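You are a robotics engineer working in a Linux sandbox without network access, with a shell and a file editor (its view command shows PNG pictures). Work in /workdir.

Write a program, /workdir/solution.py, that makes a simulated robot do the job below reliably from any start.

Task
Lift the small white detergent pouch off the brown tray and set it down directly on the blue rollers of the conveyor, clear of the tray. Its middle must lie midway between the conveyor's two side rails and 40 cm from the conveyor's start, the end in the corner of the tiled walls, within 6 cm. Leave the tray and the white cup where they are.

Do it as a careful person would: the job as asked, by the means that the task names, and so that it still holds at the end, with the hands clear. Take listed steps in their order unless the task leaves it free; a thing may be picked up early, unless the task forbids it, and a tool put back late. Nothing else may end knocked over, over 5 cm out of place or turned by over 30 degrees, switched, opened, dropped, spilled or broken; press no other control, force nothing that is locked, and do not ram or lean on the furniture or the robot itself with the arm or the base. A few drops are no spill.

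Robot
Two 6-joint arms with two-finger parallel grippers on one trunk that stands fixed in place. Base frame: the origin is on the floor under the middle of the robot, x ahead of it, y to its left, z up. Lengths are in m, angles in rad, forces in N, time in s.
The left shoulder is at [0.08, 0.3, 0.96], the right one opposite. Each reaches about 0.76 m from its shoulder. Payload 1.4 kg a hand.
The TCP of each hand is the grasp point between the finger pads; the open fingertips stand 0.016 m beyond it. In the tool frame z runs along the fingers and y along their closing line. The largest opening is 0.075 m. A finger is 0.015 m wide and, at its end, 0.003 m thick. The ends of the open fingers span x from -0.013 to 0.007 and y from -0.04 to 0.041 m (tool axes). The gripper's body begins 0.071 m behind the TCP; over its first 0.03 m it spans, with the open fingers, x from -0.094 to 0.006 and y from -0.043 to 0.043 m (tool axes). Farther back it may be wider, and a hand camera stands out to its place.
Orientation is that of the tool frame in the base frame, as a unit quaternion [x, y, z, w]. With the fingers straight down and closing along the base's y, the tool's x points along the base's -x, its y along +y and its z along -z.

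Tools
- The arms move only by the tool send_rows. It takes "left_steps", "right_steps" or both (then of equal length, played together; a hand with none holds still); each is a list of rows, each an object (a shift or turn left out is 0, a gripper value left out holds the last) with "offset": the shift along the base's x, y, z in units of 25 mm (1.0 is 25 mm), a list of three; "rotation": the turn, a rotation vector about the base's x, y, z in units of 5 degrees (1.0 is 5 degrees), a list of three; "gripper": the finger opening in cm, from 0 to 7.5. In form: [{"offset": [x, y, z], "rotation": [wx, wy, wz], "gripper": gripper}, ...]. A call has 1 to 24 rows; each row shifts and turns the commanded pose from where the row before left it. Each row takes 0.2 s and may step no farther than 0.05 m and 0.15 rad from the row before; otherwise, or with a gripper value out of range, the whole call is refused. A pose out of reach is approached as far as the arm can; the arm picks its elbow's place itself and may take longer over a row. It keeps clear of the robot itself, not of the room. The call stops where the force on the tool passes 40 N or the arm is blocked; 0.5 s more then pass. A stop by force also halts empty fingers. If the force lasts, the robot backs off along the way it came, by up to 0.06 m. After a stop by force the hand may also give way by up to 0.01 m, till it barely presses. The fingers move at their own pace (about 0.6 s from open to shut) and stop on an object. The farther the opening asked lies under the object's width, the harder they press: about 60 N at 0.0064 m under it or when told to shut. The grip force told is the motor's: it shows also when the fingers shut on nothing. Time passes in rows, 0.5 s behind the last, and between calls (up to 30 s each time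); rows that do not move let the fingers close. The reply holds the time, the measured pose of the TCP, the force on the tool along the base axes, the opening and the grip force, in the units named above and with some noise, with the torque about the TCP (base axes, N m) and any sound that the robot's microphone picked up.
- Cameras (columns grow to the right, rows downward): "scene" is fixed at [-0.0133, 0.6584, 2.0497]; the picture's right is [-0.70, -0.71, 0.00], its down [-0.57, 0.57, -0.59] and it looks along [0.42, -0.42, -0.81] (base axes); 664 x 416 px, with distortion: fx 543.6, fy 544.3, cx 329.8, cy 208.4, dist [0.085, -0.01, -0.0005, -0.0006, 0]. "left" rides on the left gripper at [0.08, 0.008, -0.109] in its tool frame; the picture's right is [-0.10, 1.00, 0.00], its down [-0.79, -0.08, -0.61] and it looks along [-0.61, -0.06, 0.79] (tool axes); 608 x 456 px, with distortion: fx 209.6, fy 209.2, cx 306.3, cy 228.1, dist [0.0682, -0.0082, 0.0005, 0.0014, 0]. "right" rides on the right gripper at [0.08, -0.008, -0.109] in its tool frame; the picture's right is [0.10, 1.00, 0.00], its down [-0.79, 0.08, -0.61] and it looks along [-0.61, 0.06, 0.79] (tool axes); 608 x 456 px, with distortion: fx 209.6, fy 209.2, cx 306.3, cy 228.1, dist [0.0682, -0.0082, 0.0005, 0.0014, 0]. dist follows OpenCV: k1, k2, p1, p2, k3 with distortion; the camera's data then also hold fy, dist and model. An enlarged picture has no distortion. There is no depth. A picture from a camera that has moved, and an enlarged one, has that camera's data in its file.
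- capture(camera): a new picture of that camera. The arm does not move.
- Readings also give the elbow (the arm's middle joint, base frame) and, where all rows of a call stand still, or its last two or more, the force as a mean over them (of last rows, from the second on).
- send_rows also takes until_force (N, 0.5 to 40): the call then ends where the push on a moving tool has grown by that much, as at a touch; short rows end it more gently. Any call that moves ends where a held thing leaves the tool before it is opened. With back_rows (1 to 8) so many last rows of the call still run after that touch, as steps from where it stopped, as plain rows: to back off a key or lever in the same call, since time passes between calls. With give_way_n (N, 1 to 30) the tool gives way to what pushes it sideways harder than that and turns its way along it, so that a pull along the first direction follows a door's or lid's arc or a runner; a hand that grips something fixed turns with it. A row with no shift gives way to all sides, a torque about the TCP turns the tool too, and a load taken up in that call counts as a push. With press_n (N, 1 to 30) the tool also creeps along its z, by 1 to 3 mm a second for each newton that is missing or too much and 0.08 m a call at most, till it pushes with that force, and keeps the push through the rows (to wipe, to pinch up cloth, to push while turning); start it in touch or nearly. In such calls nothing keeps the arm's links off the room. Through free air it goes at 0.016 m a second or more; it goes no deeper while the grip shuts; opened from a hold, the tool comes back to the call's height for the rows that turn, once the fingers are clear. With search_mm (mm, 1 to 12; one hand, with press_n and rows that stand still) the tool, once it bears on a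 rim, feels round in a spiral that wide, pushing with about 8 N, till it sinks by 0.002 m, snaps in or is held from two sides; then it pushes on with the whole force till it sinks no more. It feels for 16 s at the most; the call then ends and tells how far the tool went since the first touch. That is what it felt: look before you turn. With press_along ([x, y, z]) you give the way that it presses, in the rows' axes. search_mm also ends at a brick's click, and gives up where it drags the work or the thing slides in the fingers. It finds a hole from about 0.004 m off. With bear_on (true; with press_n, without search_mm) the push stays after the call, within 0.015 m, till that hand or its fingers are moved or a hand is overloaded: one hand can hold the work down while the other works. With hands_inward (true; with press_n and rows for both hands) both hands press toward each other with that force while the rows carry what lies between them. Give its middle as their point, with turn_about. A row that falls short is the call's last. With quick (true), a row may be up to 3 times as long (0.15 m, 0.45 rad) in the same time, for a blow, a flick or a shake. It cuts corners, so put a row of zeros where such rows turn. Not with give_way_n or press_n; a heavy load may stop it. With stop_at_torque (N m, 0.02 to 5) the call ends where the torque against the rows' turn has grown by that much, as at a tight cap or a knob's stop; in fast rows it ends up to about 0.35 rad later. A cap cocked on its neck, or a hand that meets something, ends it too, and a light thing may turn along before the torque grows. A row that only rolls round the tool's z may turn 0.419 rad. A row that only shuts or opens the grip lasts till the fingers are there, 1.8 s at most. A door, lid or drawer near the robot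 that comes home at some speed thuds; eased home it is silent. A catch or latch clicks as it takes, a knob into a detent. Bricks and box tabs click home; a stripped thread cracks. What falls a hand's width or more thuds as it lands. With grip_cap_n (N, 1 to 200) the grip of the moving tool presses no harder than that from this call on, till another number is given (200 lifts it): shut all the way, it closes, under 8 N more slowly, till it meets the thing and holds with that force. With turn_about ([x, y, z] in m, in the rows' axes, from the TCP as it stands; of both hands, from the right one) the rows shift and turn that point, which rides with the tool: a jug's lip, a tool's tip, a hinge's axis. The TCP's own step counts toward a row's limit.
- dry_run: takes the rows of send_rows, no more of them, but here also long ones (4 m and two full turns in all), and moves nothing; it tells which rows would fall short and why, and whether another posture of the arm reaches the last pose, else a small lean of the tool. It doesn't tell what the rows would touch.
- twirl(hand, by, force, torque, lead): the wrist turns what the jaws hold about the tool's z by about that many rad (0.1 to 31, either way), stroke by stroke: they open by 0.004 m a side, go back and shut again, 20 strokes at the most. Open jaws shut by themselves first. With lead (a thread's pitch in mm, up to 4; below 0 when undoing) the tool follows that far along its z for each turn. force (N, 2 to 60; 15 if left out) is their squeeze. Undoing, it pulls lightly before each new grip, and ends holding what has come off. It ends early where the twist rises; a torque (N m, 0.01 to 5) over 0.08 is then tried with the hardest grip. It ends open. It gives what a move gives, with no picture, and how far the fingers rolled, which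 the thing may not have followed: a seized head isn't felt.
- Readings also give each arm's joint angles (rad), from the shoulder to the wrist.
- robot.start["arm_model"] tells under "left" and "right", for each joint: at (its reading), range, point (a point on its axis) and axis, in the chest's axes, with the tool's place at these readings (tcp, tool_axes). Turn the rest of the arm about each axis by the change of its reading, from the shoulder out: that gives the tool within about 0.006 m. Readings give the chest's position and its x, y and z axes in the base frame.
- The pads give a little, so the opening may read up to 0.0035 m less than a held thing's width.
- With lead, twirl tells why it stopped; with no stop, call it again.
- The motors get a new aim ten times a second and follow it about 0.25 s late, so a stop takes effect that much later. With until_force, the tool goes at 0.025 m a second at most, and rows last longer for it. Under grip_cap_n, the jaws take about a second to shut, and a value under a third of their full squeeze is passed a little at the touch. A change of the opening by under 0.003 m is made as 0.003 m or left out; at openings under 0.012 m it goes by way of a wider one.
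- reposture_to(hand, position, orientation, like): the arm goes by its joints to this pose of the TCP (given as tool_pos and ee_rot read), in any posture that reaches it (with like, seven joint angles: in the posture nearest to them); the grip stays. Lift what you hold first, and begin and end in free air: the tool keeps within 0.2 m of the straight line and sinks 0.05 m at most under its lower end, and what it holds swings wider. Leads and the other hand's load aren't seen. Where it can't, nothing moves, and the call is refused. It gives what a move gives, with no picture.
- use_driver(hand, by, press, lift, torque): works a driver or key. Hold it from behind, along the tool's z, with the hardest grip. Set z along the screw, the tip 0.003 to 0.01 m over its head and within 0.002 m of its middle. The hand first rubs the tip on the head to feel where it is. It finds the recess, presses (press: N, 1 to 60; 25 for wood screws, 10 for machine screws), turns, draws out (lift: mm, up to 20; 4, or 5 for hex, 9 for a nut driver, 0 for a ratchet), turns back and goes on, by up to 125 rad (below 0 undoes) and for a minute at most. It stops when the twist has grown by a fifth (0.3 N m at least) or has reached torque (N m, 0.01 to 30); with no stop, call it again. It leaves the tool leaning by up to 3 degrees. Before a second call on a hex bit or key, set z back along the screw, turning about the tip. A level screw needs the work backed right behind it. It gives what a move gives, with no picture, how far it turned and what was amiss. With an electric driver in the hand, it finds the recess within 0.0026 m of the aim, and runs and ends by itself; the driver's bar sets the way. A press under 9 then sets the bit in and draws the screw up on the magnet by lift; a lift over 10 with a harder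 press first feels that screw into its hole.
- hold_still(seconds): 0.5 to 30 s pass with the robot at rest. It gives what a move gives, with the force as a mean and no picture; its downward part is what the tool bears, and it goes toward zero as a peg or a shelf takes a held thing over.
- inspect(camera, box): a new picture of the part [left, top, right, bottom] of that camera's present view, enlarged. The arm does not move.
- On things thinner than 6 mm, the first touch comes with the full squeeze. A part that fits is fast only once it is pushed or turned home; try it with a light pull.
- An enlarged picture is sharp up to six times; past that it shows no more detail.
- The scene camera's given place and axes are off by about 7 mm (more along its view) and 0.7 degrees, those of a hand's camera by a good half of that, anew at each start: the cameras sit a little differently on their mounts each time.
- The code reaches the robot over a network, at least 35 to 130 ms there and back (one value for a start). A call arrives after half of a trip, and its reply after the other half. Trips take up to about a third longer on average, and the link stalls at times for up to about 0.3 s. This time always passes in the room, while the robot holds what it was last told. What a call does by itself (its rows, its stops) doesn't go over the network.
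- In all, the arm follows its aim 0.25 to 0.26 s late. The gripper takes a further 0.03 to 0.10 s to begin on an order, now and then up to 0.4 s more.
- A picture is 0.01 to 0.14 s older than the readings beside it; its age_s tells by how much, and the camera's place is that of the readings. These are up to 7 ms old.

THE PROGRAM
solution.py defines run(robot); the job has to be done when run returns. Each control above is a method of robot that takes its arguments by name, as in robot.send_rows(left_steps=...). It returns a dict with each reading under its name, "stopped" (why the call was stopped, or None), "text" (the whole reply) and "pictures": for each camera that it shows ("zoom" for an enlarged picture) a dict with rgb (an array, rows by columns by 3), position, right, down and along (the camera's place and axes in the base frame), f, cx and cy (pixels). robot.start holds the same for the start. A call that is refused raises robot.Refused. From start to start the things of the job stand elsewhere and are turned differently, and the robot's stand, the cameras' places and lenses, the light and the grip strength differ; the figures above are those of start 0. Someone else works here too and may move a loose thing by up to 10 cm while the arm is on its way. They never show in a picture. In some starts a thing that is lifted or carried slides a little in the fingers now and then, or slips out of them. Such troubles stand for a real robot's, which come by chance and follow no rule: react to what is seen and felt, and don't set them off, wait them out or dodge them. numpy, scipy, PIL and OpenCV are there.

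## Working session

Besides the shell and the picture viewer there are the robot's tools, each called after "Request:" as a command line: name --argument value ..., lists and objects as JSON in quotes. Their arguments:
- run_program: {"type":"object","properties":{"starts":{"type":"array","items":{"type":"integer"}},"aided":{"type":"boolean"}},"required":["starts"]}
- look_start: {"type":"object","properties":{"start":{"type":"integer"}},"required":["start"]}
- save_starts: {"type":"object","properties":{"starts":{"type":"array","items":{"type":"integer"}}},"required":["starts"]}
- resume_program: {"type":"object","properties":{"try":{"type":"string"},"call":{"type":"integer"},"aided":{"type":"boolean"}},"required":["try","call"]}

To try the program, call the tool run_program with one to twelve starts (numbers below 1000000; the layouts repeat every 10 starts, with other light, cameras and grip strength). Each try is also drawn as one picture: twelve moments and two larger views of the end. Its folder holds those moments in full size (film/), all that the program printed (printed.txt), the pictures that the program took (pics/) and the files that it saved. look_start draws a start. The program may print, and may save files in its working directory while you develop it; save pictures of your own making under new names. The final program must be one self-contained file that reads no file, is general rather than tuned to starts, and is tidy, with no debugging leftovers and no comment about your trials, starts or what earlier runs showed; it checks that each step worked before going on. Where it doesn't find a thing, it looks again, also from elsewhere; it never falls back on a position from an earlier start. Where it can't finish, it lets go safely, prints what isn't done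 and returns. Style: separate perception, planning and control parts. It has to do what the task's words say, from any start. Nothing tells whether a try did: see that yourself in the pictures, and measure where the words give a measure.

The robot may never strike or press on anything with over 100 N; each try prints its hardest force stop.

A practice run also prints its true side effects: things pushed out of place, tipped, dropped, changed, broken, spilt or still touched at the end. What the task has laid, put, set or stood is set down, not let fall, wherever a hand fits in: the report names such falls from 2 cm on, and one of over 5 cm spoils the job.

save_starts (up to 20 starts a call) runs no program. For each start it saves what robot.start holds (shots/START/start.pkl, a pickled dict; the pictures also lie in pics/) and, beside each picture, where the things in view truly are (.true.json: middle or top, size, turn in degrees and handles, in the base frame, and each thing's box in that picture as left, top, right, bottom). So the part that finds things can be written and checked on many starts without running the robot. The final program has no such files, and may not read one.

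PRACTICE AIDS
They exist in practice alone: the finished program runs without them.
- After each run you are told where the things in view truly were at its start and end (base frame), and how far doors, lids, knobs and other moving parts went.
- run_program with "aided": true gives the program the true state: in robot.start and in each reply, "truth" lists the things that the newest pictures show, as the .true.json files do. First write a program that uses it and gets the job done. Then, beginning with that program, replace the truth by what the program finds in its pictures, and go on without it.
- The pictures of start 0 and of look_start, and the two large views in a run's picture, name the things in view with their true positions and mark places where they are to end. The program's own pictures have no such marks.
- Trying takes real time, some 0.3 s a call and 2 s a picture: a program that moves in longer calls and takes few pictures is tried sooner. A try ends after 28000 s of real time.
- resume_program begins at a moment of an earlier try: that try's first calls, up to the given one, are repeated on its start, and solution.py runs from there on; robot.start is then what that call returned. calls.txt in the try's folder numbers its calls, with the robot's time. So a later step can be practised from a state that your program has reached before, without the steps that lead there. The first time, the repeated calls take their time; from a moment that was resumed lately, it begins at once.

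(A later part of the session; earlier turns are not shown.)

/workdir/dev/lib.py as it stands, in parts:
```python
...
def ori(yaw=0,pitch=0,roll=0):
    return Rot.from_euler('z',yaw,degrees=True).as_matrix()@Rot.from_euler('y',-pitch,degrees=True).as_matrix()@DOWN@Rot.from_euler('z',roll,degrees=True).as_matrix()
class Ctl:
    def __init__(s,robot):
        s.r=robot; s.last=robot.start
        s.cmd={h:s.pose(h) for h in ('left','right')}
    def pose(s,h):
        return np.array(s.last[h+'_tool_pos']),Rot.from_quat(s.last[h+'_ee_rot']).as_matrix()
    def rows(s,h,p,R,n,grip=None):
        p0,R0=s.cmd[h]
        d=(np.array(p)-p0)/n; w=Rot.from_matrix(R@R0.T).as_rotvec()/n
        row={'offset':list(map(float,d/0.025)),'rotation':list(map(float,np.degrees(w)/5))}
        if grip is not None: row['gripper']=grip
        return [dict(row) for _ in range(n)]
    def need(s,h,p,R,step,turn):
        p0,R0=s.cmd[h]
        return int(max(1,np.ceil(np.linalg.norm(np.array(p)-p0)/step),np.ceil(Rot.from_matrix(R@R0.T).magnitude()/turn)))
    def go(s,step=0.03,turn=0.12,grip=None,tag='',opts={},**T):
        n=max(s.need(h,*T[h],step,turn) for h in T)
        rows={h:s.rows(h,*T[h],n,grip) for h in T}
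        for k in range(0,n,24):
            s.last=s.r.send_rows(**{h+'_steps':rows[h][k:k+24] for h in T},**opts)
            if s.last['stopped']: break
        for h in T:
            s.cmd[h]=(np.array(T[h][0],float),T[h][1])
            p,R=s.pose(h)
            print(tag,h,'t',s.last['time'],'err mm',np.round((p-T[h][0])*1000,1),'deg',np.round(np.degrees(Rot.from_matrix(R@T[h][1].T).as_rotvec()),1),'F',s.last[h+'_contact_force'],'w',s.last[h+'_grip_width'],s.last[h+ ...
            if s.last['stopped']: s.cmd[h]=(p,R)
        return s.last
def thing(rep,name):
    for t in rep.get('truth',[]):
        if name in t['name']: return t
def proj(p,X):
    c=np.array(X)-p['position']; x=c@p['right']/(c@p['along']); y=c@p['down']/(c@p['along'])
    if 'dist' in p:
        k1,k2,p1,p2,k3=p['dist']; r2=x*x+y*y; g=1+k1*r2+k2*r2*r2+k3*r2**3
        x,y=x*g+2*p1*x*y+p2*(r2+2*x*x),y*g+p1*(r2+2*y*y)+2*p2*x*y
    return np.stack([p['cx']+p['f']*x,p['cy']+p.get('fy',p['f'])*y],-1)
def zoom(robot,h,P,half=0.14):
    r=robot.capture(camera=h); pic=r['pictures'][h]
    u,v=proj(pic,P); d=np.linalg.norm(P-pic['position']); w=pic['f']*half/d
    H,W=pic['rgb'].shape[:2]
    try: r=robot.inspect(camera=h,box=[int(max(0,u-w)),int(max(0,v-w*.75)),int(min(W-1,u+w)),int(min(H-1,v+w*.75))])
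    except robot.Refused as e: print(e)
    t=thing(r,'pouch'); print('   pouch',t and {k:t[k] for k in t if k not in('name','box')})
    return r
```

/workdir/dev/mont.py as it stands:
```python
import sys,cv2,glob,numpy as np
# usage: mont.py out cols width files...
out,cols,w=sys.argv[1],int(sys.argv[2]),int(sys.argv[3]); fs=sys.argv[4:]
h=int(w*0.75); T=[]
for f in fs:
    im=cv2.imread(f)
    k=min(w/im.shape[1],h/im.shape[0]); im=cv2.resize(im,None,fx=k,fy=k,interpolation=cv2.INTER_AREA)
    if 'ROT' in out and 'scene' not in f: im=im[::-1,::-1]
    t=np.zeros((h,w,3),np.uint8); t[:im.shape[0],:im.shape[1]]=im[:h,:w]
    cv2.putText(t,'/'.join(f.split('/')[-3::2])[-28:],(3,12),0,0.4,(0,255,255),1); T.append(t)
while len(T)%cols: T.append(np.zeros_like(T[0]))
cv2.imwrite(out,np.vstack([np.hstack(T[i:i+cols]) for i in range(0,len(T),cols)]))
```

Request:
run_program --starts '[1]' --aided true

```text
start 1: the program ran to its end; ended at 31 s after 45 calls; force stops 0; side effects: refill pouch is still touched; picture: runs/004_start1/film.png
truly, at the start (base frame, m): small detergent pouch middle [0.53, -0.151, 0.899], turned -180.0 degrees; start of the tray conveyor top [0.535, 0.22, 0.87], turned -90.0 degrees; conveyor start button middle [0.304, -0.29, 0.735], slid to -0.0 (shut 0.0, open 0.004); conveyor stop button middle [0.304, -0.37, 0.735], slid to -0.0 (shut 0.0, open 0.004); conveyor roller 12 middle [0.535, -0.278, 0.849], turned to 0.0 degrees (shut 0.0, open 360.0); conveyor roller 3 middle [0.535, 0.334, 0.849], turned to 0.0 degrees (shut 0.0, open 360.0); conveyor roller 4 middle [0.535, 0.266, 0.849], turned to 0.0 degrees (shut 0.0, open 360.0); conveyor roller 13 middle [0.535, -0.346, 0.849], turned to 0.0 degrees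 (shut 0.0, open 360.0); canteen tray middle [0.53, -0.21, 0.88], turned -90.0 degrees; conveyor roller 11 middle [0.535, -0.21, 0.849], turned to 0.0 degrees (shut 0.0, open 360.0); conveyor roller 2 middle [0.535, 0.402, 0.849], turned to 0.0 degrees (shut 0.0, open 360.0); conveyor roller 5 middle [0.535, 0.198, 0.849], turned to 0.0 degrees (shut 0.0, open 360.0); conveyor roller 14 middle [0.535, -0.414, 0.849], turned to 0.0 degrees (shut 0.0, open 360.0); conveyor roller 10 middle [0.535, -0.142, 0.849], turned to 0.0 degrees (shut 0.0, open 360.0); conveyor roller 1 middle [0.535, 0.47, 0.849], turned to 0.0 degrees (shut 0.0, open 360.0); conveyor roller 6 middle [0.535, 0.13, 0.849], turned to 0.0 degrees (shut 0.0, open 360.0)
truly, at the end (base frame, m): small detergent pouch middle [0.523, -0.159, 0.907]; canteen tray middle [0.53, -0.205, 0.879], turned -90.0 degrees; conveyor roller 10 middle [0.535, -0.142, 0.849], turned to -15.0 degrees (shut 0.0, open 360.0); conveyor roller 11 middle [0.535, -0.21, 0.849], turned to -15.0 degrees (shut 0.0, open 360.0); conveyor roller 9 middle [0.535, -0.074, 0.849], turned to -15.0 degrees (shut 0.0, open 360.0); conveyor roller 8 middle [0.535, -0.006, 0.849], turned to 0.0 degrees (shut 0.0, open 360.0); conveyor roller 12 middle [0.535, -0.278, 0.849], turned to -15.0 degrees (shut 0.0, open 360.0); conveyor roller 7 middle [0.535, 0.062, 0.849], turned to 0.0 degrees (shut 0.0, open 360.0); conveyor roller 6 middle [0.535, 0.13, 0.849], turned to 0.0 degrees (shut 0.0, open 360.0); conveyor roller 13 middle [0.535, -0.346, 0.849], turned to -15.0 degrees (shut 0.0, open 360.0); conveyor roller 5 middle [0.535, 0.198, 0.849], turned to 0.0 degrees (shut 0.0, open 360.0); conveyor roller 14 middle [0.535, -0.414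, 0.849], turned to 0.0 degrees (shut 0.0, open 360.0); conveyor roller 4 middle [0.535, 0.266, 0.849], turned to 0.0 degrees (shut 0.0, open 360.0); conveyor start button middle [0.304, -0.29, 0.735], slid to -0.0 (shut 0.0, open 0.004); conveyor roller 15 middle [0.535, -0.482, 0.849], turned to 0.0 degrees (shut 0.0, open 360.0); conveyor roller 3 middle [0.535, 0.334, 0.849], turned to 0.0 degrees (shut 0.0, open 360.0)
truly, parts that move: conveyor start button slides from 0 (shut) to 4 (open) mm: -0 at the start, -0 to -0 on the way, -0 at the end; conveyor stop button slides from 0 (shut) to 4 (open) mm: -0 at the start, -0 to -0 on the way, -0 at the end; conveyor roller 12 turns from 0 (shut) to 360 (open) degrees: 0 at the start, -15 to 0 on the way, -15 at the end; conveyor roller 3 turns from 0 (shut) to 360 (open) degrees: 0 at the start, 0 to 0 on the way, 0 at the end; conveyor roller 4 turns from 0 (shut) to 360 (open) degrees: 0 at the start, 0 to 0 on the way, 0 at the end; conveyor roller 13 turns from 0 (shut) to 360 (open) degrees: 0 at the start, -15 to 0 on the way, -15 at the end; conveyor roller 11 turns from 0 (shut) to 360 (open) degrees: 0 at the start, -15 to 0 on the way, -15 at the end; conveyor roller 2 turns from 0 (shut) to 360 (open) degrees: 0 at the start, 0 to 0 on the way, 0 at the end
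mm [ 2.8  1.3 10.8] deg [ 0.6 -0.9  0.3] F [3.3, 0.7, 5.8] w 0.0 46.3 None
   pouch {'centre': [0.531, -0.15, 0.894], 'corners': [[0.465, -0.184, 0.895], [0.597, -0.181, 0.891], [0.597, -0.118, 0.892], [0.465, -0.117, 0.893]], 'top_z': 0.921}
 right t 16.1 err mm [ 3.8  1.6 13.9] deg [ 0.8 -1.2  0.3] F [4.6, 1.6, 6.4] w 0.0 45.7 None
 right t 16.8 err mm [ 3.9  1.8 18.4] deg [ 0.9 -1.6  0.3] F [4.0, 0.3, 8.2] w 0.0 45.9 None
 right t 17.6 err mm [ 5.   1.4 21.2] deg [ 1.  -2.   0.2] F [5.0, 2.1, 9.9] w 0.0 46.0 None
   pouch {'centre': [0.532, -0.15, 0.894], 'corners': [[0.466, -0.184, 0.898], [0.598, -0.18, 0.891], [0.598, -0.117, 0.891], [0.465, -0.117, 0.895]], 'top_z': 0.922}
 right t 19.1 err mm [-1.7  3.   4.5] deg [ 0.6 -0.3  0.3] F [-8.8, -3.4, -4.0] w 0.0746 0.1 None
   pouch {'centre': [0.531, -0.163, 0.894], 'corners': [[0.476, -0.212, 0.893], [0.602, -0.175, 0.892], [0.587, -0.115, 0.891], [0.459, -0.148, 0.892]], 'top_z': 0.922}
 right t 20.2 err mm [-1.2  2.6 -7.4] deg [0.1 1.1 0.4] F [8.4, 3.3, 2.6] w 0.0746 0.1 None
 right t 20.9 err mm [-1.2  2.2 -3.4] deg [0.1 0.8 0.3] F [8.0, 3.5, 3.0] w 0.0746 0.1 None
 right t 21.7 err mm [-0.8  2.8 -1.4] deg [0.3 0.6 0.3] F [6.1, 2.1, 3.6] w 0.0746 0.1 None
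 right t 22.4 err mm [-0.4  2.8  6.4] deg [ 0.4 -0.2  0.3] F [4.9, 2.1, 3.4] w 0.0746 0.1 None
 right t 23.2 err mm [0.9 3.1 8.8] deg [ 0.6 -0.5  0.3] F [4.3, 1.9, 5.3] w 0.0746 0.1 None
 right t 24.0 err mm [ 1.   3.5 15.1] deg [ 0.7 -1.1  0.4] F [6.1, 2.8, 5.5] w 0.0746 0.0 None
 right t 24.7 err mm [ 1.9  3.8 19.5] deg [ 0.8 -1.5  0.4] F [4.2, 2.5, 8.2] w 0.0746 0.1 None
 right t 25.5 err mm [ 2.6  2.9 23.9] deg [ 0.6 -2.1  0.2] F [4.2, 2.2, 10.0] w 0.0746 0.1 None
   pouch {'centre': [0.533, -0.161, 0.894], 'corners': [[0.478, -0.211, 0.892], [0.605, -0.174, 0.891], [0.589, -0.113, 0.893], [0.461, -0.147, 0.9]], 'top_z': 0.924}
 right t 28.2 err mm [ 7.9 -1.  26.9] deg [ 0.2 -3.6 -0. ] F [-0.9, 0.9, 8.4] w 0.0019 60.2 None
 right t 29.0 err mm [ 7.7 -0.8 26.9] deg [ 0.2 -3.6 -0. ] F [-0.5, -0.9, 8.7] w 0.0016 60.0 None
   pouch {'centre': [0.536, -0.159, 0.901], 'corners': [[0.481, -0.207, 0.907], [0.607, -0.172, 0.894], [0.584, -0.11, 0.901], [0.466, -0.139, 0.909]], 'top_z': 0.94}
 right t 30.9 err mm [ -6.2  -5.1 -10.1] deg [-0.9  1.9  0.2] F [0.7, 0.2, -2.6] w 0.0016 60.2 None
   pouch {'centre': [0.523, -0.159, 0.907], 'corners': [[0.469, -0.207, 0.904], [0.594, -0.168, 0.9], [0.569, -0.11, 0.915], [0.455, -0.141, 0.917]], 'top_z': 0.951}
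```

```bash
cd /workdir; head -20 runs/004_start1/printed.txt | cut -c1-200; python3 dev/mont.py dev/ROTa.png 3 480 runs/004_start1/pics/*zoom.png
```

```text
 left t 1.4 err mm [-0.5 -0.8 -2.1] deg [-0.1  0.3 -0. ] F [-4.2, 1.0, -3.6] w 0.0749 0.1 None
 right t 1.4 err mm [-2.1  0.1 -5.2] deg [-0.   0.7  0. ] F [-1.2, 0.9, -1.9] w 0.0749 0.1 None
 left t 3.9 err mm [2.  2.8 5.4] deg [-0.4 -0.3  0.8] F [-1.9, 1.8, 1.3] w 0.0749 0.0 None
 left t 5.7 err mm [ 1.2 -1.5  7.5] deg [-0.4 -0.4  0.1] F [-0.6, -1.1, 3.7] w 0.0749 0.0 None
 right t 8.2 err mm [-3.3 -1.1  1.4] deg [0.4 0.1 0.3] F [-11.6, -4.8, -5.5] w 0.0 45.7 None
 right t 9.2 err mm [ 0.3 -0.1 -7.1] deg [0.1 0.9 0.3] F [10.3, 2.9, 3.1] w 0.0 46.0 None
   pouch {'centre': [0.53, -0.151, 0.899], 'size': [0.133, 0.095, 0.052], 'yaw': -180.0, 'tilt': 0, 'foot_top_z': [0.873, 0.925]}
 right t 10.1 err mm [-0.2  0.  -6.1] deg [0.1 1.  0.3] F [12.1, 3.6, 2.0] w 0.0 46.2 None
   pouch {'centre': [0.53, -0.151, 0.899], 'size': [0.133, 0.095, 0.052], 'yaw': -180.0, 'tilt': 0, 'foot_top_z': [0.873, 0.925]}
 right t 11.0 err mm [ 0.7  0.4 -4.4] deg [0.1 0.9 0.4] F [6.9, 1.5, 1.6] w 0.0 45.7 None
 right t 11.8 err mm [ 1.3  0.7 -2.8] deg [0.1 0.5 0.3] F [7.2, 1.8, 3.4] w 0.0 45.9 None
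 right t 12.5 err mm [1.8 0.3 1. ] deg [0.3 0.2 0.3] F [7.0, 2.2, 3.8] w 0.0 45.4 None
   pouch {'centre': [0.531, -0.15, 0.894], 'corners': [[0.465, -0.184, 0.893], [0.597, -0.181, 0.891], [0.597, -0.118, 0.893], [0.464, -0.118, 0.892]], 'top_z': 0.922}
 right t 13.6 err mm [1.5 0.9 4.4] deg [ 0.5 -0.2  0.3] F [-0.7, -1.5, 2.0] w 0.0 46.0 None
 right t 14.4 err mm [2.1 0.7 7.5] deg [ 0.6 -0.4  0.3] F [5.2, 2.2, 5.1] w 0.0 45.9 None
 right t 15.2 err mm [ 2.8  1.3 10.8] deg [ 0.6 -0.9  0.3] F [3.3, 0.7, 5.8] w 0.0 46.3 None
   pouch {'centre': [0.531, -0.15, 0.894], 'corners': [[0.465, -0.184, 0.895], [0.597, -0.181, 0.891], [0.597, -0.118, 0.892], [0.465, -0.117, 0.893]], 'top_z': 0.921}
 right t 16.1 err mm [ 3.8  1.6 13.9] deg [ 0.8 -1.2  0.3] F [4.6, 1.6, 6.4] w 0.0 45.7 None
 right t 16.8 err mm [ 3.9  1.8 18.4] deg [ 0.9 -1.6  0.3] F [4.0, 0.3, 8.2] w 0.0 45.9 None
 right t 17.6 err mm [ 5.   1.4 21.2] deg [ 1.  -2.   0.2] F [5.0, 2.1, 9.9] w 0.0 46.0 None
```

View /workdir/dev/ROTa.png

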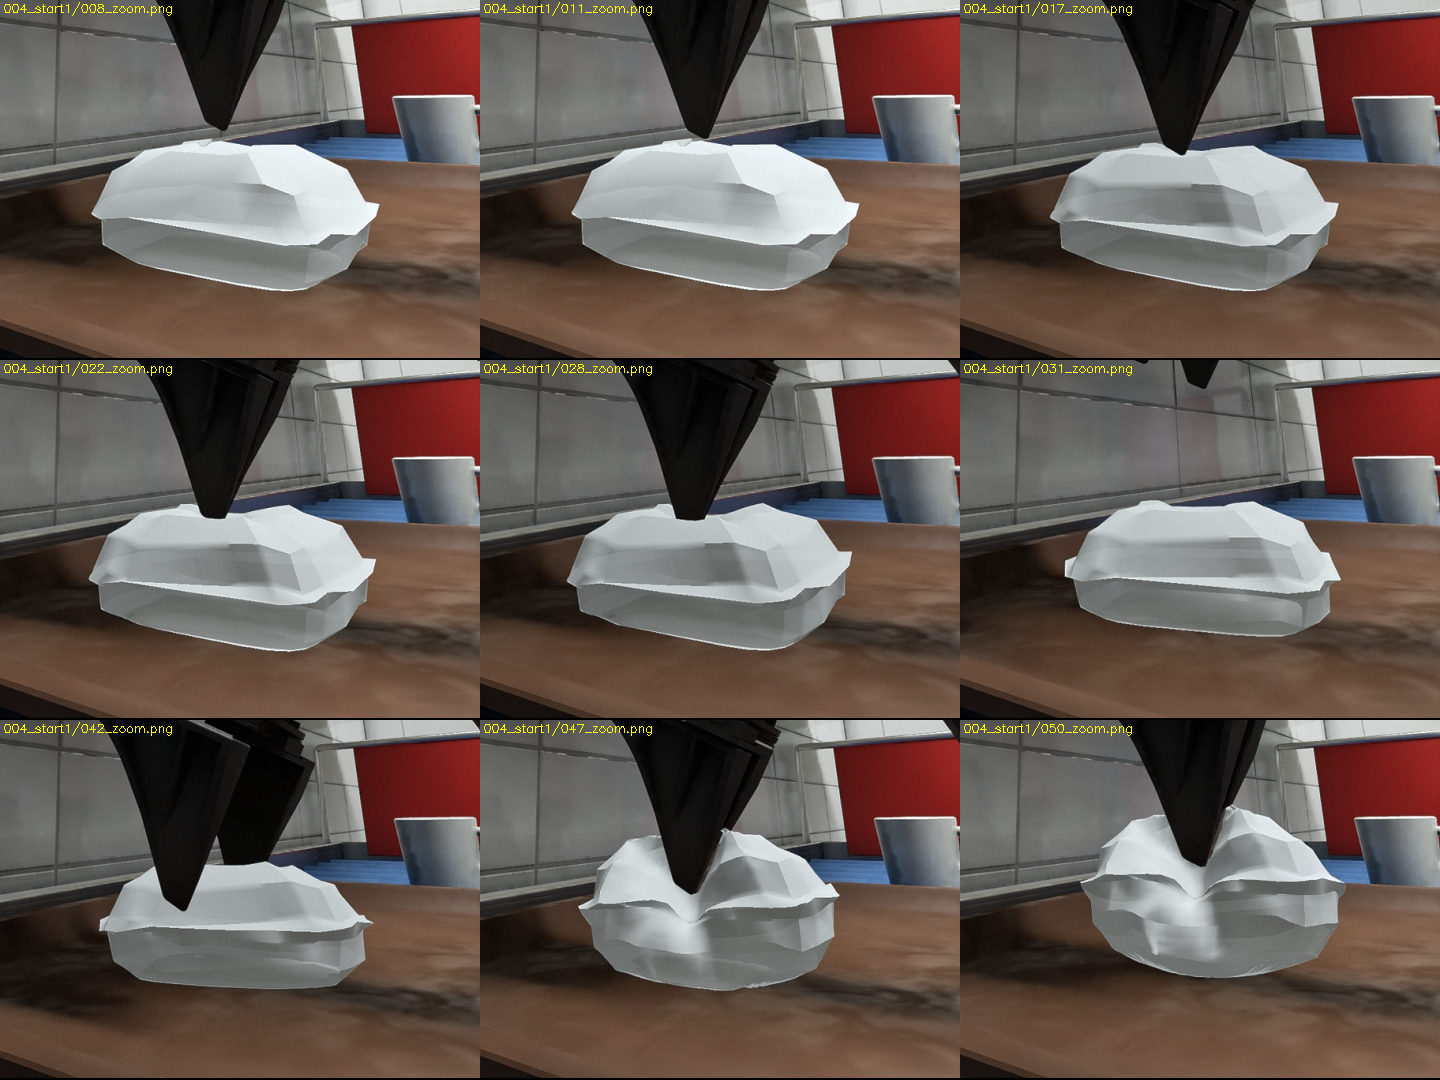

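```bash
cd /workdir; cat > dev/geo.py <<'EOF'
import sys; sys.path.insert(0,'/workdir/dev')
from lib import *
from scipy.optimize import least_squares
import itertools
def load(i):
    s=pickle.load(open(f'/workdir/shots/{i}/start.pkl','rb'))
    t=json.load(open(f'/workdir/shots/{i}/pics/000_scene.true.json'))['things']
    return s,t
def rect(p,z,x0,x1,y0,y1,res=0.002):
    xs=np.arange(x1,x0,-res); ys=np.arange(y1,y0,-res)
    X,Y=np.meshgrid(xs,ys,indexing='ij')
    uv=proj(p,np.stack([X,Y,np.full_like(X,z)],-1)).astype(np.float32)
    return cv2.remap(p['rgb'],uv[...,0],uv[...,1],cv2.INTER_CUBIC)
if __name__=='__main__':
    T=[]
    for i in (0,2,8,9,11,13):
        s,t=load(i); c=[x for x in t if 'start of' in x['name']][0]['top']
        im=rect(s['pictures']['scene'],0.87,c[0]-.3,c[0]+.3,c[1]-.6,c[1]+.4,0.0015).copy()
        f=lambda x,y:(int((c[1]+.4-y)/.0015),int((c[0]+.3-x)/.0015))
        cv2.line(im,f(c[0]-.3,c[1]+.3),f(c[0]+.3,c[1]+.3),(0,255,0),1)
        cv2.line(im,f(c[0]-.3,c[1]+.25),f(c[0]+.3,c[1]+.25),(255,255,0),1)
        for dx in(-.172,.172): cv2.line(im,f(c[0]+dx,c[1]+.4),f(c[0]+dx,c[1]-.6),(255,0,255),1)
        cv2.drawMarker(im,f(c[0]-.01,c[1]-.1),(0,255,0)); cv2.drawMarker(im,f(c[0]-.005,c[1]-.371),(255,0,0))
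        T.append(im)
    cv2.imwrite('/workdir/dev/a.png',np.vstack([np.hstack(T[i:i+2]) for i in (0,2,4)])[...,::-1])
EOF
python3 dev/geo.py
```

```text
Traceback (most recent call last):
  File "/workdir/dev/geo.py", line 25, in <module>
    cv2.imwrite('/workdir/dev/a.png',np.vstack([np.hstack(T[i:i+2]) for i in (0,2,4)])[...,::-1])
                                                ~~~~~~~~~^^^^^^^^^^
ValueError: all the input array dimensions except for the concatenation axis must match exactly, but along dimension 0, the array at index 0 has size 401 and the array at index 1 has size 400
```

View /workdir/dev/a.png

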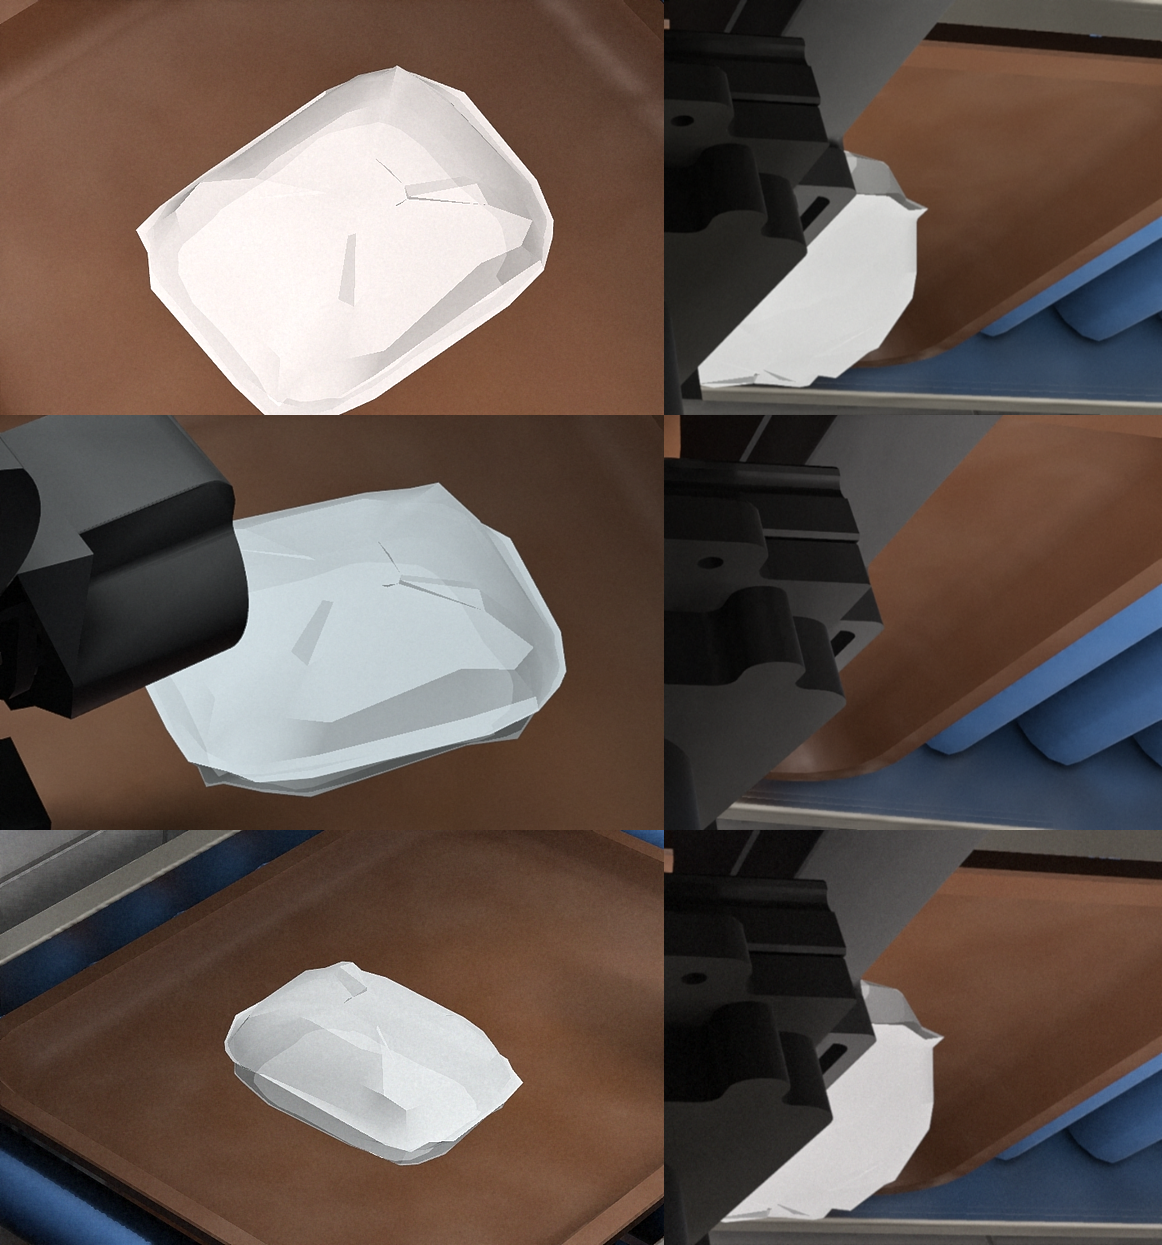

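```bash
cd /workdir; sed -i 's/T.append(im)/T.append(im[:400,:666])/' dev/geo.py; python3 dev/geo.py && echo ok
```

```text
ok
```

View /workdir/dev/a.png

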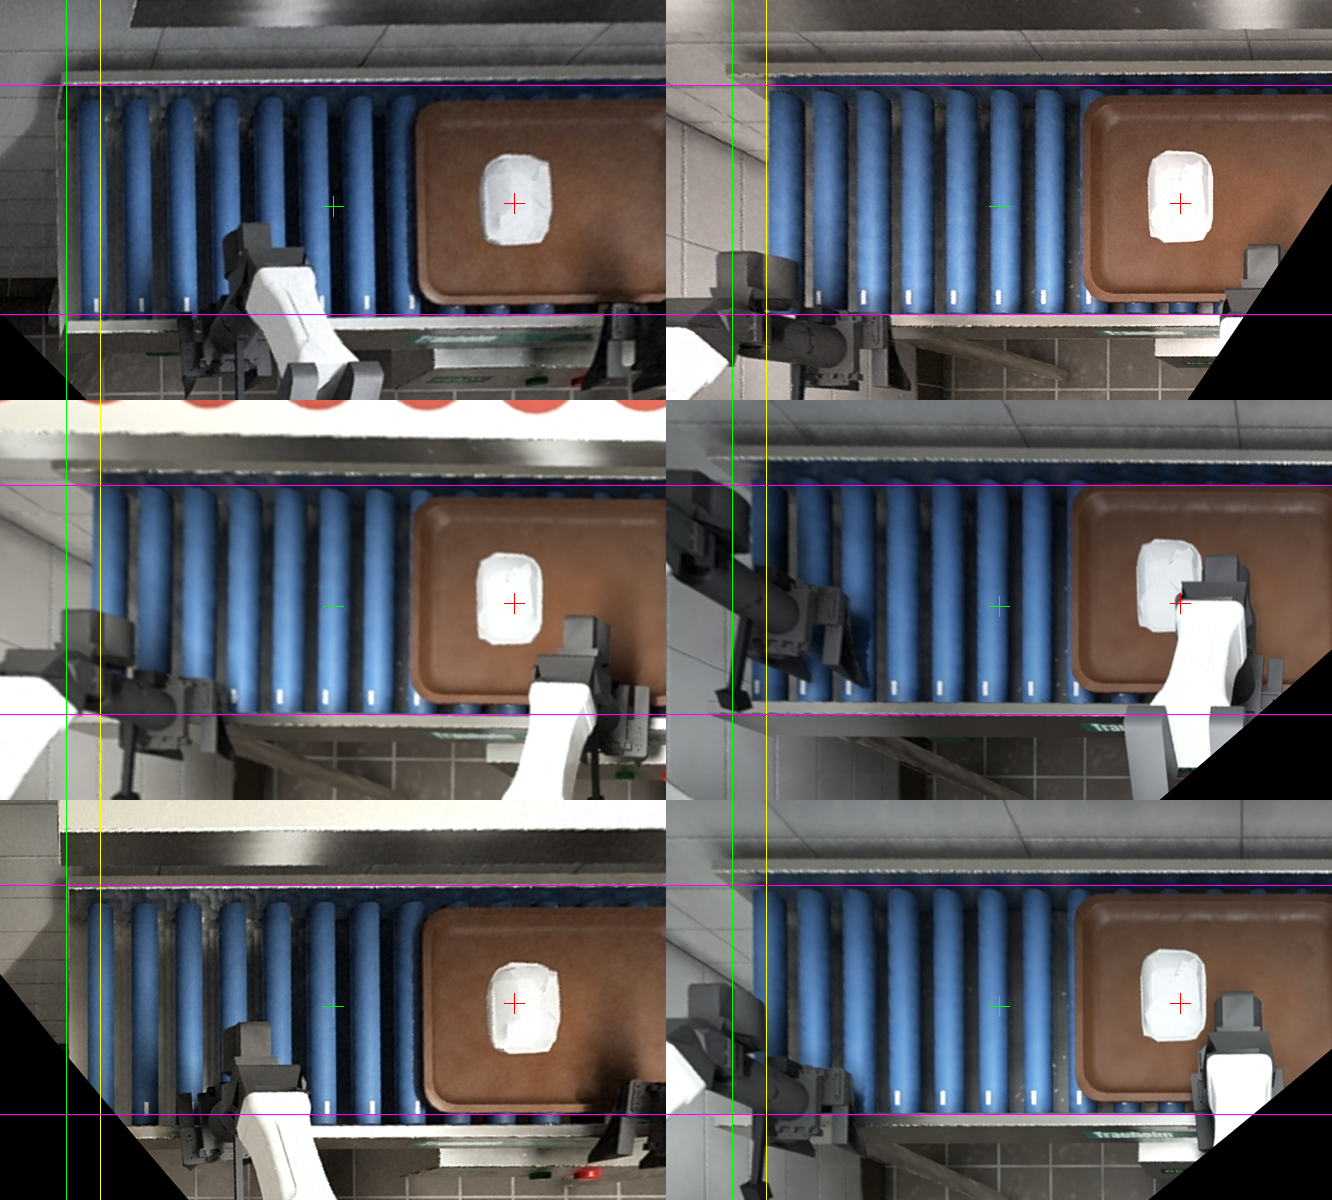

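```bash
cd /workdir; cat > dev/cal.py <<'EOF'
from geo import *
def corners(c,h): return np.array(c)+np.array(list(itertools.product((-1,1),repeat=3)))*h
def adj(p,x):
    q=dict(p); r=Rot.from_rotvec(x[3:6]).as_matrix()
    q['position']=p['position']+x[:3]
    for k in('right','down','along'): q[k]=r@p[k]
    return q
def fit(p,t,L=0.17):
    H,W=p['rgb'].shape[:2]
    def res(x):
        q=adj(p,x); o=[]
        for th in t:
            if 'roller' in th['name']: h=[L,0.021,0.021]
            elif 'size' in th and 'box' in th and 'cup' not in th['name']:
                h=np.array(th['size'])/2
                if abs(abs(th['yaw'])-90)<5: h=h[[1,0,2]]
            else: continue
            uv=proj(q,corners(th['centre'],h)); b=np.r_[uv.min(0),uv.max(0)]; B=np.array(th['box'])
            ok=np.array([B[0]>0,B[1]>0,B[2]<W-1,B[3]<H-1])
            o+=list((b-B)[ok])
        return np.r_[o,x[:3]/0.02,x[3:]/0.03]
    r=least_squares(res,np.zeros(6),loss='soft_l1')
    return r.x,np.sqrt(np.mean(r.fun**2))
if __name__=='__main__':
    for L in(0.16,0.165,0.17,0.172,0.175,0.18):
        print(L,[round(fit(load(i)[0]['pictures']['scene'],load(i)[1],L)[1],2) for i in(0,1,2,11)])
    for i in range(0,20,2):
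        s,t=load(i); x,e=fit(s['pictures']['scene'],t,0.175); print(i,np.round(x[:3]*1000,1),np.round(np.degrees(x[3:]),2),round(e,2))
EOF
cd dev; python3 cal.py
```

```text
0.16 [np.float64(7.27), np.float64(17.74), np.float64(38.84), np.float64(17.74)]
0.165 [np.float64(7.39), np.float64(17.84), np.float64(39.43), np.float64(18.02)]
0.17 [np.float64(7.51), np.float64(17.91), np.float64(39.73), np.float64(18.17)]
0.172 [np.float64(7.57), np.float64(17.97), np.float64(39.79), np.float64(18.24)]
0.175 [np.float64(7.66), np.float64(18.06), np.float64(40.01), np.float64(18.35)]
0.18 [np.float64(7.82), np.float64(18.2), np.float64(40.18), np.float64(18.5)]
0 [-230.6  -65.2  -44.1] [ 2.95 -9.47  1.07] 7.66
2 [-155.8   39.3  -29. ] [-1.79 -8.12 -1.39] 40.01
4 [-194.5   59.6  -59.9] [ -2.26 -10.91  -2.47] 47.01
6 [-116.1   37.6    5.7] [-2.46 -5.57 -1.57] 33.38
8 [-217.    65.9  -45.1] [-3.3  -9.47 -0.68] 25.2
10 [-154.8   33.6    7.1] [-2.03 -5.71 -1.63] 4.07
12 [-148.3  -36.3  -31.8] [ 2.85 -7.98  2.48] 7.06
14 [-219.7   58.8 -125. ] [ -2.17 -13.22  -3.28] 41.66
16 [-102.3   -6.8   48. ] [-2.99 -4.31 -1.53] 20.47
18 [-192.1   46.6  -56.4] [ -2.07 -10.66  -1.58] 38.96
```

```bash
cd /workdir/dev; cat > shelf.py <<'EOF'
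from geo import *
from scipy.ndimage import gaussian_filter
dx=np.arange(-0.25,0.25,0.004); zs=np.arange(1.5,0.8,-0.004)
acc=np.zeros((len(zs),len(dx))); cnt=acc.copy()
for i in range(20):
    s,t=load(i); c=[x for x in t if 'start of' in x['name']][0]['top']; p=s['pictures']['scene']
    ys=c[1]+np.arange(-0.55,0.2,0.01)
    Z,X,Y=np.meshgrid(zs,dx+c[0],ys,indexing='ij')
    uv=proj(p,np.stack([X,Y,Z],-1)).astype(np.float32)
    ok=(uv[...,0]>1)&(uv[...,0]<662)&(uv[...,1]>1)&(uv[...,1]<414)&((np.stack([X,Y,Z],-1)-p['position'])@p['along']>0.1)
    im=cv2.remap(p['rgb'],uv[...,0].reshape(len(zs),-1),uv[...,1].reshape(len(zs),-1),cv2.INTER_LINEAR).reshape(len(zs),len(dx),-1,3).astype(float)
    m=(im*ok[...,None]).sum(2)/np.maximum(ok.sum(2),1)[...,None]
    g=np.hypot(*np.gradient(np.log(m.mean(-1)+20)))*(ok.sum(2)>12)
    g=cv2.erode((ok.sum(2)>12).astype(np.uint8),np.ones((3,3)))*g
    acc+=np.minimum(g,0.15); cnt+=ok.sum(2)>12
a=gaussian_filter(acc/np.maximum(cnt,8),1)
im=cv2.resize(cv2.applyColorMap((a/a.max()*255).astype(np.uint8),cv2.COLORMAP_JET),None,fx=5,fy=5)
for z in np.arange(0.85,1.5,0.05): cv2.putText(im,'%.2f'%z,(0,int((1.5-z)/0.004*5)),0,0.4,(255,255,255))
for x in np.arange(-0.2,0.25,0.05): cv2.putText(im,'|%.2f'%x,(int((x+0.25)/0.004*5),12),0,0.4,(255,255,255))
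cv2.imwrite('a.png',im)
EOF
python3 shelf.py
```

```text
(no output)
```

View /workdir/dev/a.png

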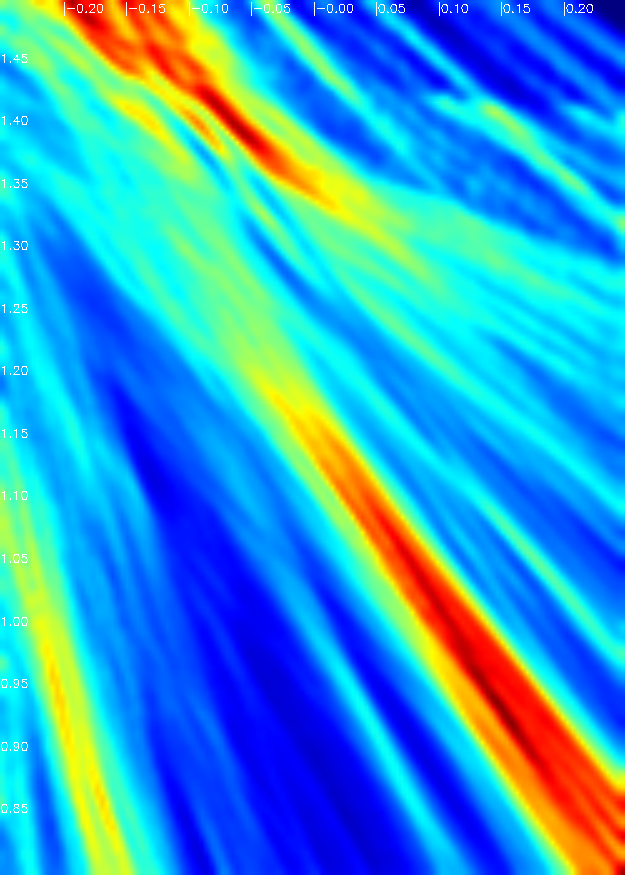

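```bash
cd /workdir; python3 - <<'EOF'
s=open('dev/lib.py').read()
s=s.replace("            print(tag,h,","            log(tag,h,").replace("print('   pouch'","log('   pouch'")
s=s.replace("class Ctl:","def log(*a):\n    with open('log.txt','a') as f: print(*a,file=f)\nclass Ctl:")
s+='''
def truth_pouch(robot,cam='scene'):
    r=robot.capture(camera=cam); t=thing(r,'pouch')
    if t is None: r=robot.capture(camera='right'); t=thing(r,'pouch')
    if 'corners' in t:
        C=np.array(t['corners']); d=C[1]-C[0]+C[2]-C[3]; yaw=np.degrees(np.arctan2(d[1],d[0])); top=t['top_z']
    else: yaw=t['yaw']; top=t['foot_top_z'][1]
    tr=thing(r,'tray ') or thing(r,'canteen')
    return np.array(t['centre']),(yaw+90)%180-90,top,thing(r,'canteen')
'''
open('dev/lib.py','w').write(s)
EOF
cat dev/lib.py > solution.py; cat >> solution.py <<'EOF'
def run(robot):
    c=Ctl(robot)
    c.go(**{h:(c.pose(h)[0]+[0,0,0.12],c.pose(h)[1]) for h in('left','right')})
    P0=np.array(thing(robot.start,'pouch')['centre'])
    R=ori(-50,65); c.go(left=(P0+[-0.15,0.36,0.08]-R@[0.08,0.008,-0.109],R))
    # pitch, yaw, along, across, depth cmd, cap
    for pitch,yaw,al,ac,dz,cap in [(45,10,0,0,0.900,60),(45,10,0,0,0.910,30),(45,10,0,0,0.900,15),(55,10,0,0,0.9,40),(45,10,0,0.012,0.9,40),(45,10,0.025,0,0.9,40),(45,10,-0.025,0,0.9,40),(45,40,0,0,0.9,40),(45,0,0,0,0.92,40)]:
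        P,py,top,tr=truth_pouch(robot)
        R=ori(yaw,pitch); f=ori(yaw,90)[:,2]; s=np.array([-f[1],f[0],0])
        G=P+f*(al-0.008)+s*ac
        at=lambda z:(np.array([G[0],G[1],z]),R)
        c.go(right=at(0.975),grip=7.5)
        c.go(right=at(dz),step=0.012,tag='down')
        z=c.pose('right')[0][2]; F=c.last['right_contact_force']
        c.go(right=at(dz),grip=0,opts=dict(grip_cap_n=cap),tag='shut')
        c.last=robot.hold_still(seconds=0.6)
        w1=c.last['right_grip_width']
        G[:2]=P0[:2]-f[:2]*0.008
        c.go(right=(c.cmd['right'][0]*[1,1,0]+[0,0,0.985],R),step=0.015,tag='lift')
        c.go(right=at(0.985),step=0.015,tag='lift')
        zoom(robot,'left',P0+[0,0,0.02])
        Q,qy,qt,_=truth_pouch(robot,'right'); T=c.pose('right')[0]
        print((pitch,yaw,al,ac,dz,cap),'pyaw %.0f z %.3f'%(py,z),F,'w',w1,c.last['right_grip_width'],'held',np.round(Q-T,3),'Qz',Q[2],'F',c.last['right_contact_force'])
        c.go(right=at(0.925),step=0.012,tag='set')
        c.go(right=at(0.925),grip=7.5,tag='open')
        c.go(right=at(0.985),step=0.015,tag='up')
    P,py,top,tr=truth_pouch(robot); print(P,py,tr)
EOF
```

```text
(no output)
```

Request:
run_program --starts '[2]' --aided true

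```text
start 2: the program ran to its end; ended at 146 s after 120 calls; force stops 0; side effects: none; picture: runs/005_start2/film.png
truly, at the start (base frame, m): small detergent pouch middle [0.58, -0.151, 0.899], turned -180.0 degrees; start of the tray conveyor top [0.585, 0.22, 0.87], turned -90.0 degrees; conveyor start button middle [0.354, -0.29, 0.735], slid to -0.0 (shut 0.0, open 0.004); conveyor stop button middle [0.354, -0.37, 0.735], slid to -0.0 (shut 0.0, open 0.004); conveyor roller 12 middle [0.585, -0.278, 0.849], turned to 0.0 degrees (shut 0.0, open 360.0); conveyor roller 3 middle [0.585, 0.334, 0.849], turned to 0.0 degrees (shut 0.0, open 360.0); conveyor roller 13 middle [0.585, -0.346, 0.849], turned to 0.0 degrees (shut 0.0, open 360.0); conveyor roller 4 middle [0.585, 0.266, 0.849], turned to 0.0 degrees (shut 0.0, open 360.0); canteen tray middle [0.58, -0.21, 0.88], turned -90.0 degrees; conveyor roller 11 middle [0.585, -0.21, 0.849], turned to 0.0 degrees (shut 0.0, open 360.0); conveyor roller 2 middle [0.585, 0.402, 0.849], turned to 0.0 degrees (shut 0.0, open 360.0); conveyor roller 5 middle [0.585, 0.198, 0.849], turned to 0.0 degrees (shut 0.0, open 360.0); conveyor roller 14 middle [0.585, -0.414, 0.849], turned to 0.0 degrees (shut 0.0, open 360.0); conveyor roller 10 middle [0.585, -0.142, 0.849], turned to 0.0 degrees (shut 0.0, open 360.0); conveyor roller 1 middle [0.585, 0.47, 0.849], turned to 0.0 degrees (shut 0.0, open 360.0); conveyor roller 6 middle [0.585, 0.13, 0.849], turned to 0.0 degrees (shut 0.0, open 360.0)
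truly, at the end (base frame, m): small detergent pouch middle [0.584, -0.151, 0.901]; start of the tray conveyor top [0.585, 0.22, 0.87], turned -90.0 degrees; canteen tray middle [0.597, -0.197, 0.879], turned -92.0 degrees; conveyor roller 10 middle [0.585, -0.142, 0.849], turned to -15.0 degrees (shut 0.0, open 360.0); conveyor roller 11 middle [0.585, -0.21, 0.849], turned to -15.0 degrees (shut 0.0, open 360.0); conveyor roller 9 middle [0.585, -0.074, 0.849], turned to -15.0 degrees (shut 0.0, open 360.0); conveyor roller 12 middle [0.585, -0.278, 0.849], turned to -15.0 degrees (shut 0.0, open 360.0); conveyor roller 6 middle [0.585, 0.13, 0.849], turned to 0.0 degrees (shut 0.0, open 360.0); conveyor roller 7 middle [0.585, 0.062, 0.849], turned to 0.0 degrees (shut 0.0, open 360.0); conveyor roller 8 middle [0.585, -0.006, 0.849], turned to 0.0 degrees (shut 0.0, open 360.0); conveyor roller 5 middle [0.585, 0.198, 0.849], turned to 0.0 degrees (shut 0.0, open 360.0); conveyor roller 13 middle [0.585, -0.346, 0.849], turned to -15.0 degrees (shut 0.0, open 360.0); conveyor roller 4 middle [0.585, 0.266, 0.849], turned to 0.0 degrees (shut 0.0, open 360.0); conveyor roller 14 middle [0.585, -0.414, 0.849], turned to 0.0 degrees (shut 0.0, open 360.0); conveyor roller 3 middle [0.585, 0.334, 0.849], turned to 0.0 degrees (shut 0.0, open 360.0); conveyor roller 2 middle [0.585, 0.402, 0.849], turned to 0.0 degrees (shut 0.0, open 360.0)
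truly, parts that move: conveyor start button slides from 0 (shut) to 4 (open) mm: -0 at the start, -0 to -0 on the way, -0 at the end; conveyor stop button slides from 0 (shut) to 4 (open) mm: -0 at the start, -0 to -0 on the way, -0 at the end; conveyor roller 12 turns from 0 (shut) to 360 (open) degrees: 0 at the start, -15 to 0 on the way, -15 at the end; conveyor roller 3 turns from 0 (shut) to 360 (open) degrees: 0 at the start, 0 to 0 on the way, 0 at the end; conveyor roller 13 turns from 0 (shut) to 360 (open) degrees: 0 at the start, -15 to 0 on the way, -15 at the end; conveyor roller 4 turns from 0 (shut) to 360 (open) degrees: 0 at the start, 0 to 0 on the way, 0 at the end; conveyor roller 11 turns from 0 (shut) to 360 (open) degrees: 0 at the start, -15 to 0 on the way, -15 at the end; conveyor roller 2 turns from 0 (shut) to 360 (open) degrees: 0 at the start, 0 to 0 on the way, 0 at the end
(45, 10, 0, 0, 0.9, 60) pyaw 0 z 0.925 [-3.6, -0.3, 6.4] w 0.008 0.0061 held [ 0.004 -0.003 -0.028] Qz 0.933 F [-2.7, -1.5, -5.6]
(45, 10, 0, 0, 0.91, 30) pyaw 8 z 0.921 [-0.7, -0.1, 1.8] w 0.03 0.022 held [ 0.008 -0.005 -0.023] Qz 0.94 F [8.9, 2.1, -0.8]
(45, 10, 0, 0, 0.9, 15) pyaw 17 z 0.918 [-1.1, 0.1, 4.3] w 0.0479 0.0228 held [ 0.008 -0.007 -0.077] Qz 0.9 F [-7.3, -2.5, -3.8]
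(55, 10, 0, 0, 0.9, 40) pyaw 86 z 0.917 [-4.6, -0.9, 4.8] w 0.0308 0.0224 held [ 0.001 -0.003 -0.024] Qz 0.942 F [-1.7, -0.8, -2.8]
(45, 10, 0, 0.012, 0.9, 40) pyaw 84 z 0.919 [0.3, 0.7, 4.7] w 0.0281 0.0236 held [-0.001 -0.002 -0.02 ] Qz 0.953 F [-5.6, -1.0, -3.7]
(45, 10, 0.025, 0, 0.9, 40) pyaw 0 z 0.924 [-0.4, 0.8, 3.6] w 0.0213 0.0194 held [-0.021 -0.003 -0.018] Qz 0.944 F [8.8, 2.7, -0.5]
(45, 10, -0.025, 0, 0.9, 40) pyaw 3 z 0.920 [0.2, 0.0, 5.5] w 0.0163 0.0122 held [ 0.021  0.004 -0.023] Qz 0.945 F [-9.7, -4.2, -6.2]
(45, 40, 0, 0, 0.9, 40) pyaw 3 z 0.926 [-0.5, 0.3, 5.3] w 0.0182 0.0129 held [-0.003  0.    -0.026] Qz 0.936 F [6.5, 1.8, -1.5]
(45, 0, 0, 0, 0.92, 40) pyaw 11 z 0.930 [0.3, 0.7, 2.6] w 0.0103 0.0084 held [ 0.005 -0.004 -0.029] Qz 0.941 F [-7.4, -2.7, -4.7]
[ 0.584 -0.151  0.901] 17.940422932460834 {'name': 'canteen tray', 'centre': [0.597, -0.197, 0.879], 'size': [0.41, 0.305, 0.02], 'yaw': -92.0, 'tilt': 0, 'foot_top_z': [0.869, 0.889]}
```

```bash
cd /workdir; python3 dev/mont.py dev/ROTa.png 3 440 runs/005_start2/pics/*zoom.png; sed -n 4,22p runs/005_start2/log.txt | cut -c1-190
```

```text
 right t 7.7 err mm [-2.6 -2.3  2.4] deg [ 0.4  0.3 -0.3] F [3.4, -0.4, 0.2] w 0.0749 0.1 None
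down right t 9.8 err mm [ 5.3  2.4 24.9] deg [ 1.1 -2.5 -0.2] F [-3.6, -0.3, 6.4] w 0.0749 0.1 None
shut right t 12.9 err mm [11.5  4.6 30.7] deg [ 1.6 -4.5  0.1] F [-3.3, -0.8, 6.9] w 0.008 52.6 None
lift right t 15.9 err mm [-11.4  -1.  -23.7] deg [-0.8  4.4  0.4] F [-6.6, -2.0, -6.7] w 0.0061 42.1 None
lift right t 16.7 err mm [-11.4  -0.8 -23.5] deg [-0.8  4.4  0.5] F [-2.7, -1.5, -5.6] w 0.0061 41.2 None
   pouch {'centre': [0.564, -0.156, 0.933], 'corners': [[0.509, -0.193, 0.953], [0.624, -0.187, 0.933], [0.624, -0.122, 0.918], [0.504, -0.126, 0.939]], 'top_z': 0.982}
set right t 18.7 err mm [1.  1.9 9.4] deg [ 0.5 -0.6  0.3] F [2.9, 1.2, 4.4] w 0.0061 41.0 None
open right t 20.8 err mm [-2.1  2.   9.7] deg [0.3 0.2 0.3] F [-1.5, -0.6, 0.2] w 0.0749 0.0 None
up right t 22.2 err mm [ -0.8  -0.  -11.8] deg [-0.2  1.1  0.1] F [-1.4, -0.4, -1.7] w 0.0749 0.1 None
 right t 23.1 err mm [ 0.5  1.7 -4.8] deg [-0.   0.8  0.1] F [4.8, 3.4, 2.1] w 0.0749 0.1 None
down right t 24.9 err mm [ 2.   2.4 11.2] deg [ 0.4 -0.9 -0. ] F [-0.7, -0.1, 1.8] w 0.0749 0.1 None
shut right t 27.8 err mm [ 4.5  3.4 12. ] deg [ 0.8 -1.7  0.2] F [-6.3, -2.0, 2.0] w 0.0338 20.1 None
lift right t 30.7 err mm [-12.3  -2.1 -28.1] deg [-1.4  5.   0.3] F [-3.7, -0.5, -6.8] w 0.0232 25.1 None
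lift right t 31.7 err mm [-10.9  -1.4 -22. ] deg [-1.3  4.1  0.2] F [8.9, 2.1, -0.8] w 0.022 23.6 None
   pouch {'centre': [0.57, -0.159, 0.941], 'corners': [[0.521, -0.205, 0.95], [0.636, -0.176, 0.949], [0.623, -0.114, 0.938], [0.502, -0.141, 0.933]], 'top_z': 0.988}
set right t 33.7 err mm [-4.9 -2.6  2.4] deg [-0.5  1.2  0.2] F [5.3, 1.9, 3.9] w 0.0198 26.9 None
open right t 34.9 err mm [-0.4 -1.5  2.9] deg [-0.1  0.   0. ] F [1.5, 0.4, 2.1] w 0.0749 0.1 None
up right t 36.3 err mm [ -1.1  -0.7 -10.6] deg [-0.3  1.   0.2] F [1.5, 0.8, -2.8] w 0.0749 0.0 None
 right t 37.3 err mm [-1.2  2.7 -2.6] deg [-0.2  0.4 -0. ] F [3.3, 1.7, 3.0] w 0.0749 0.1 None
```

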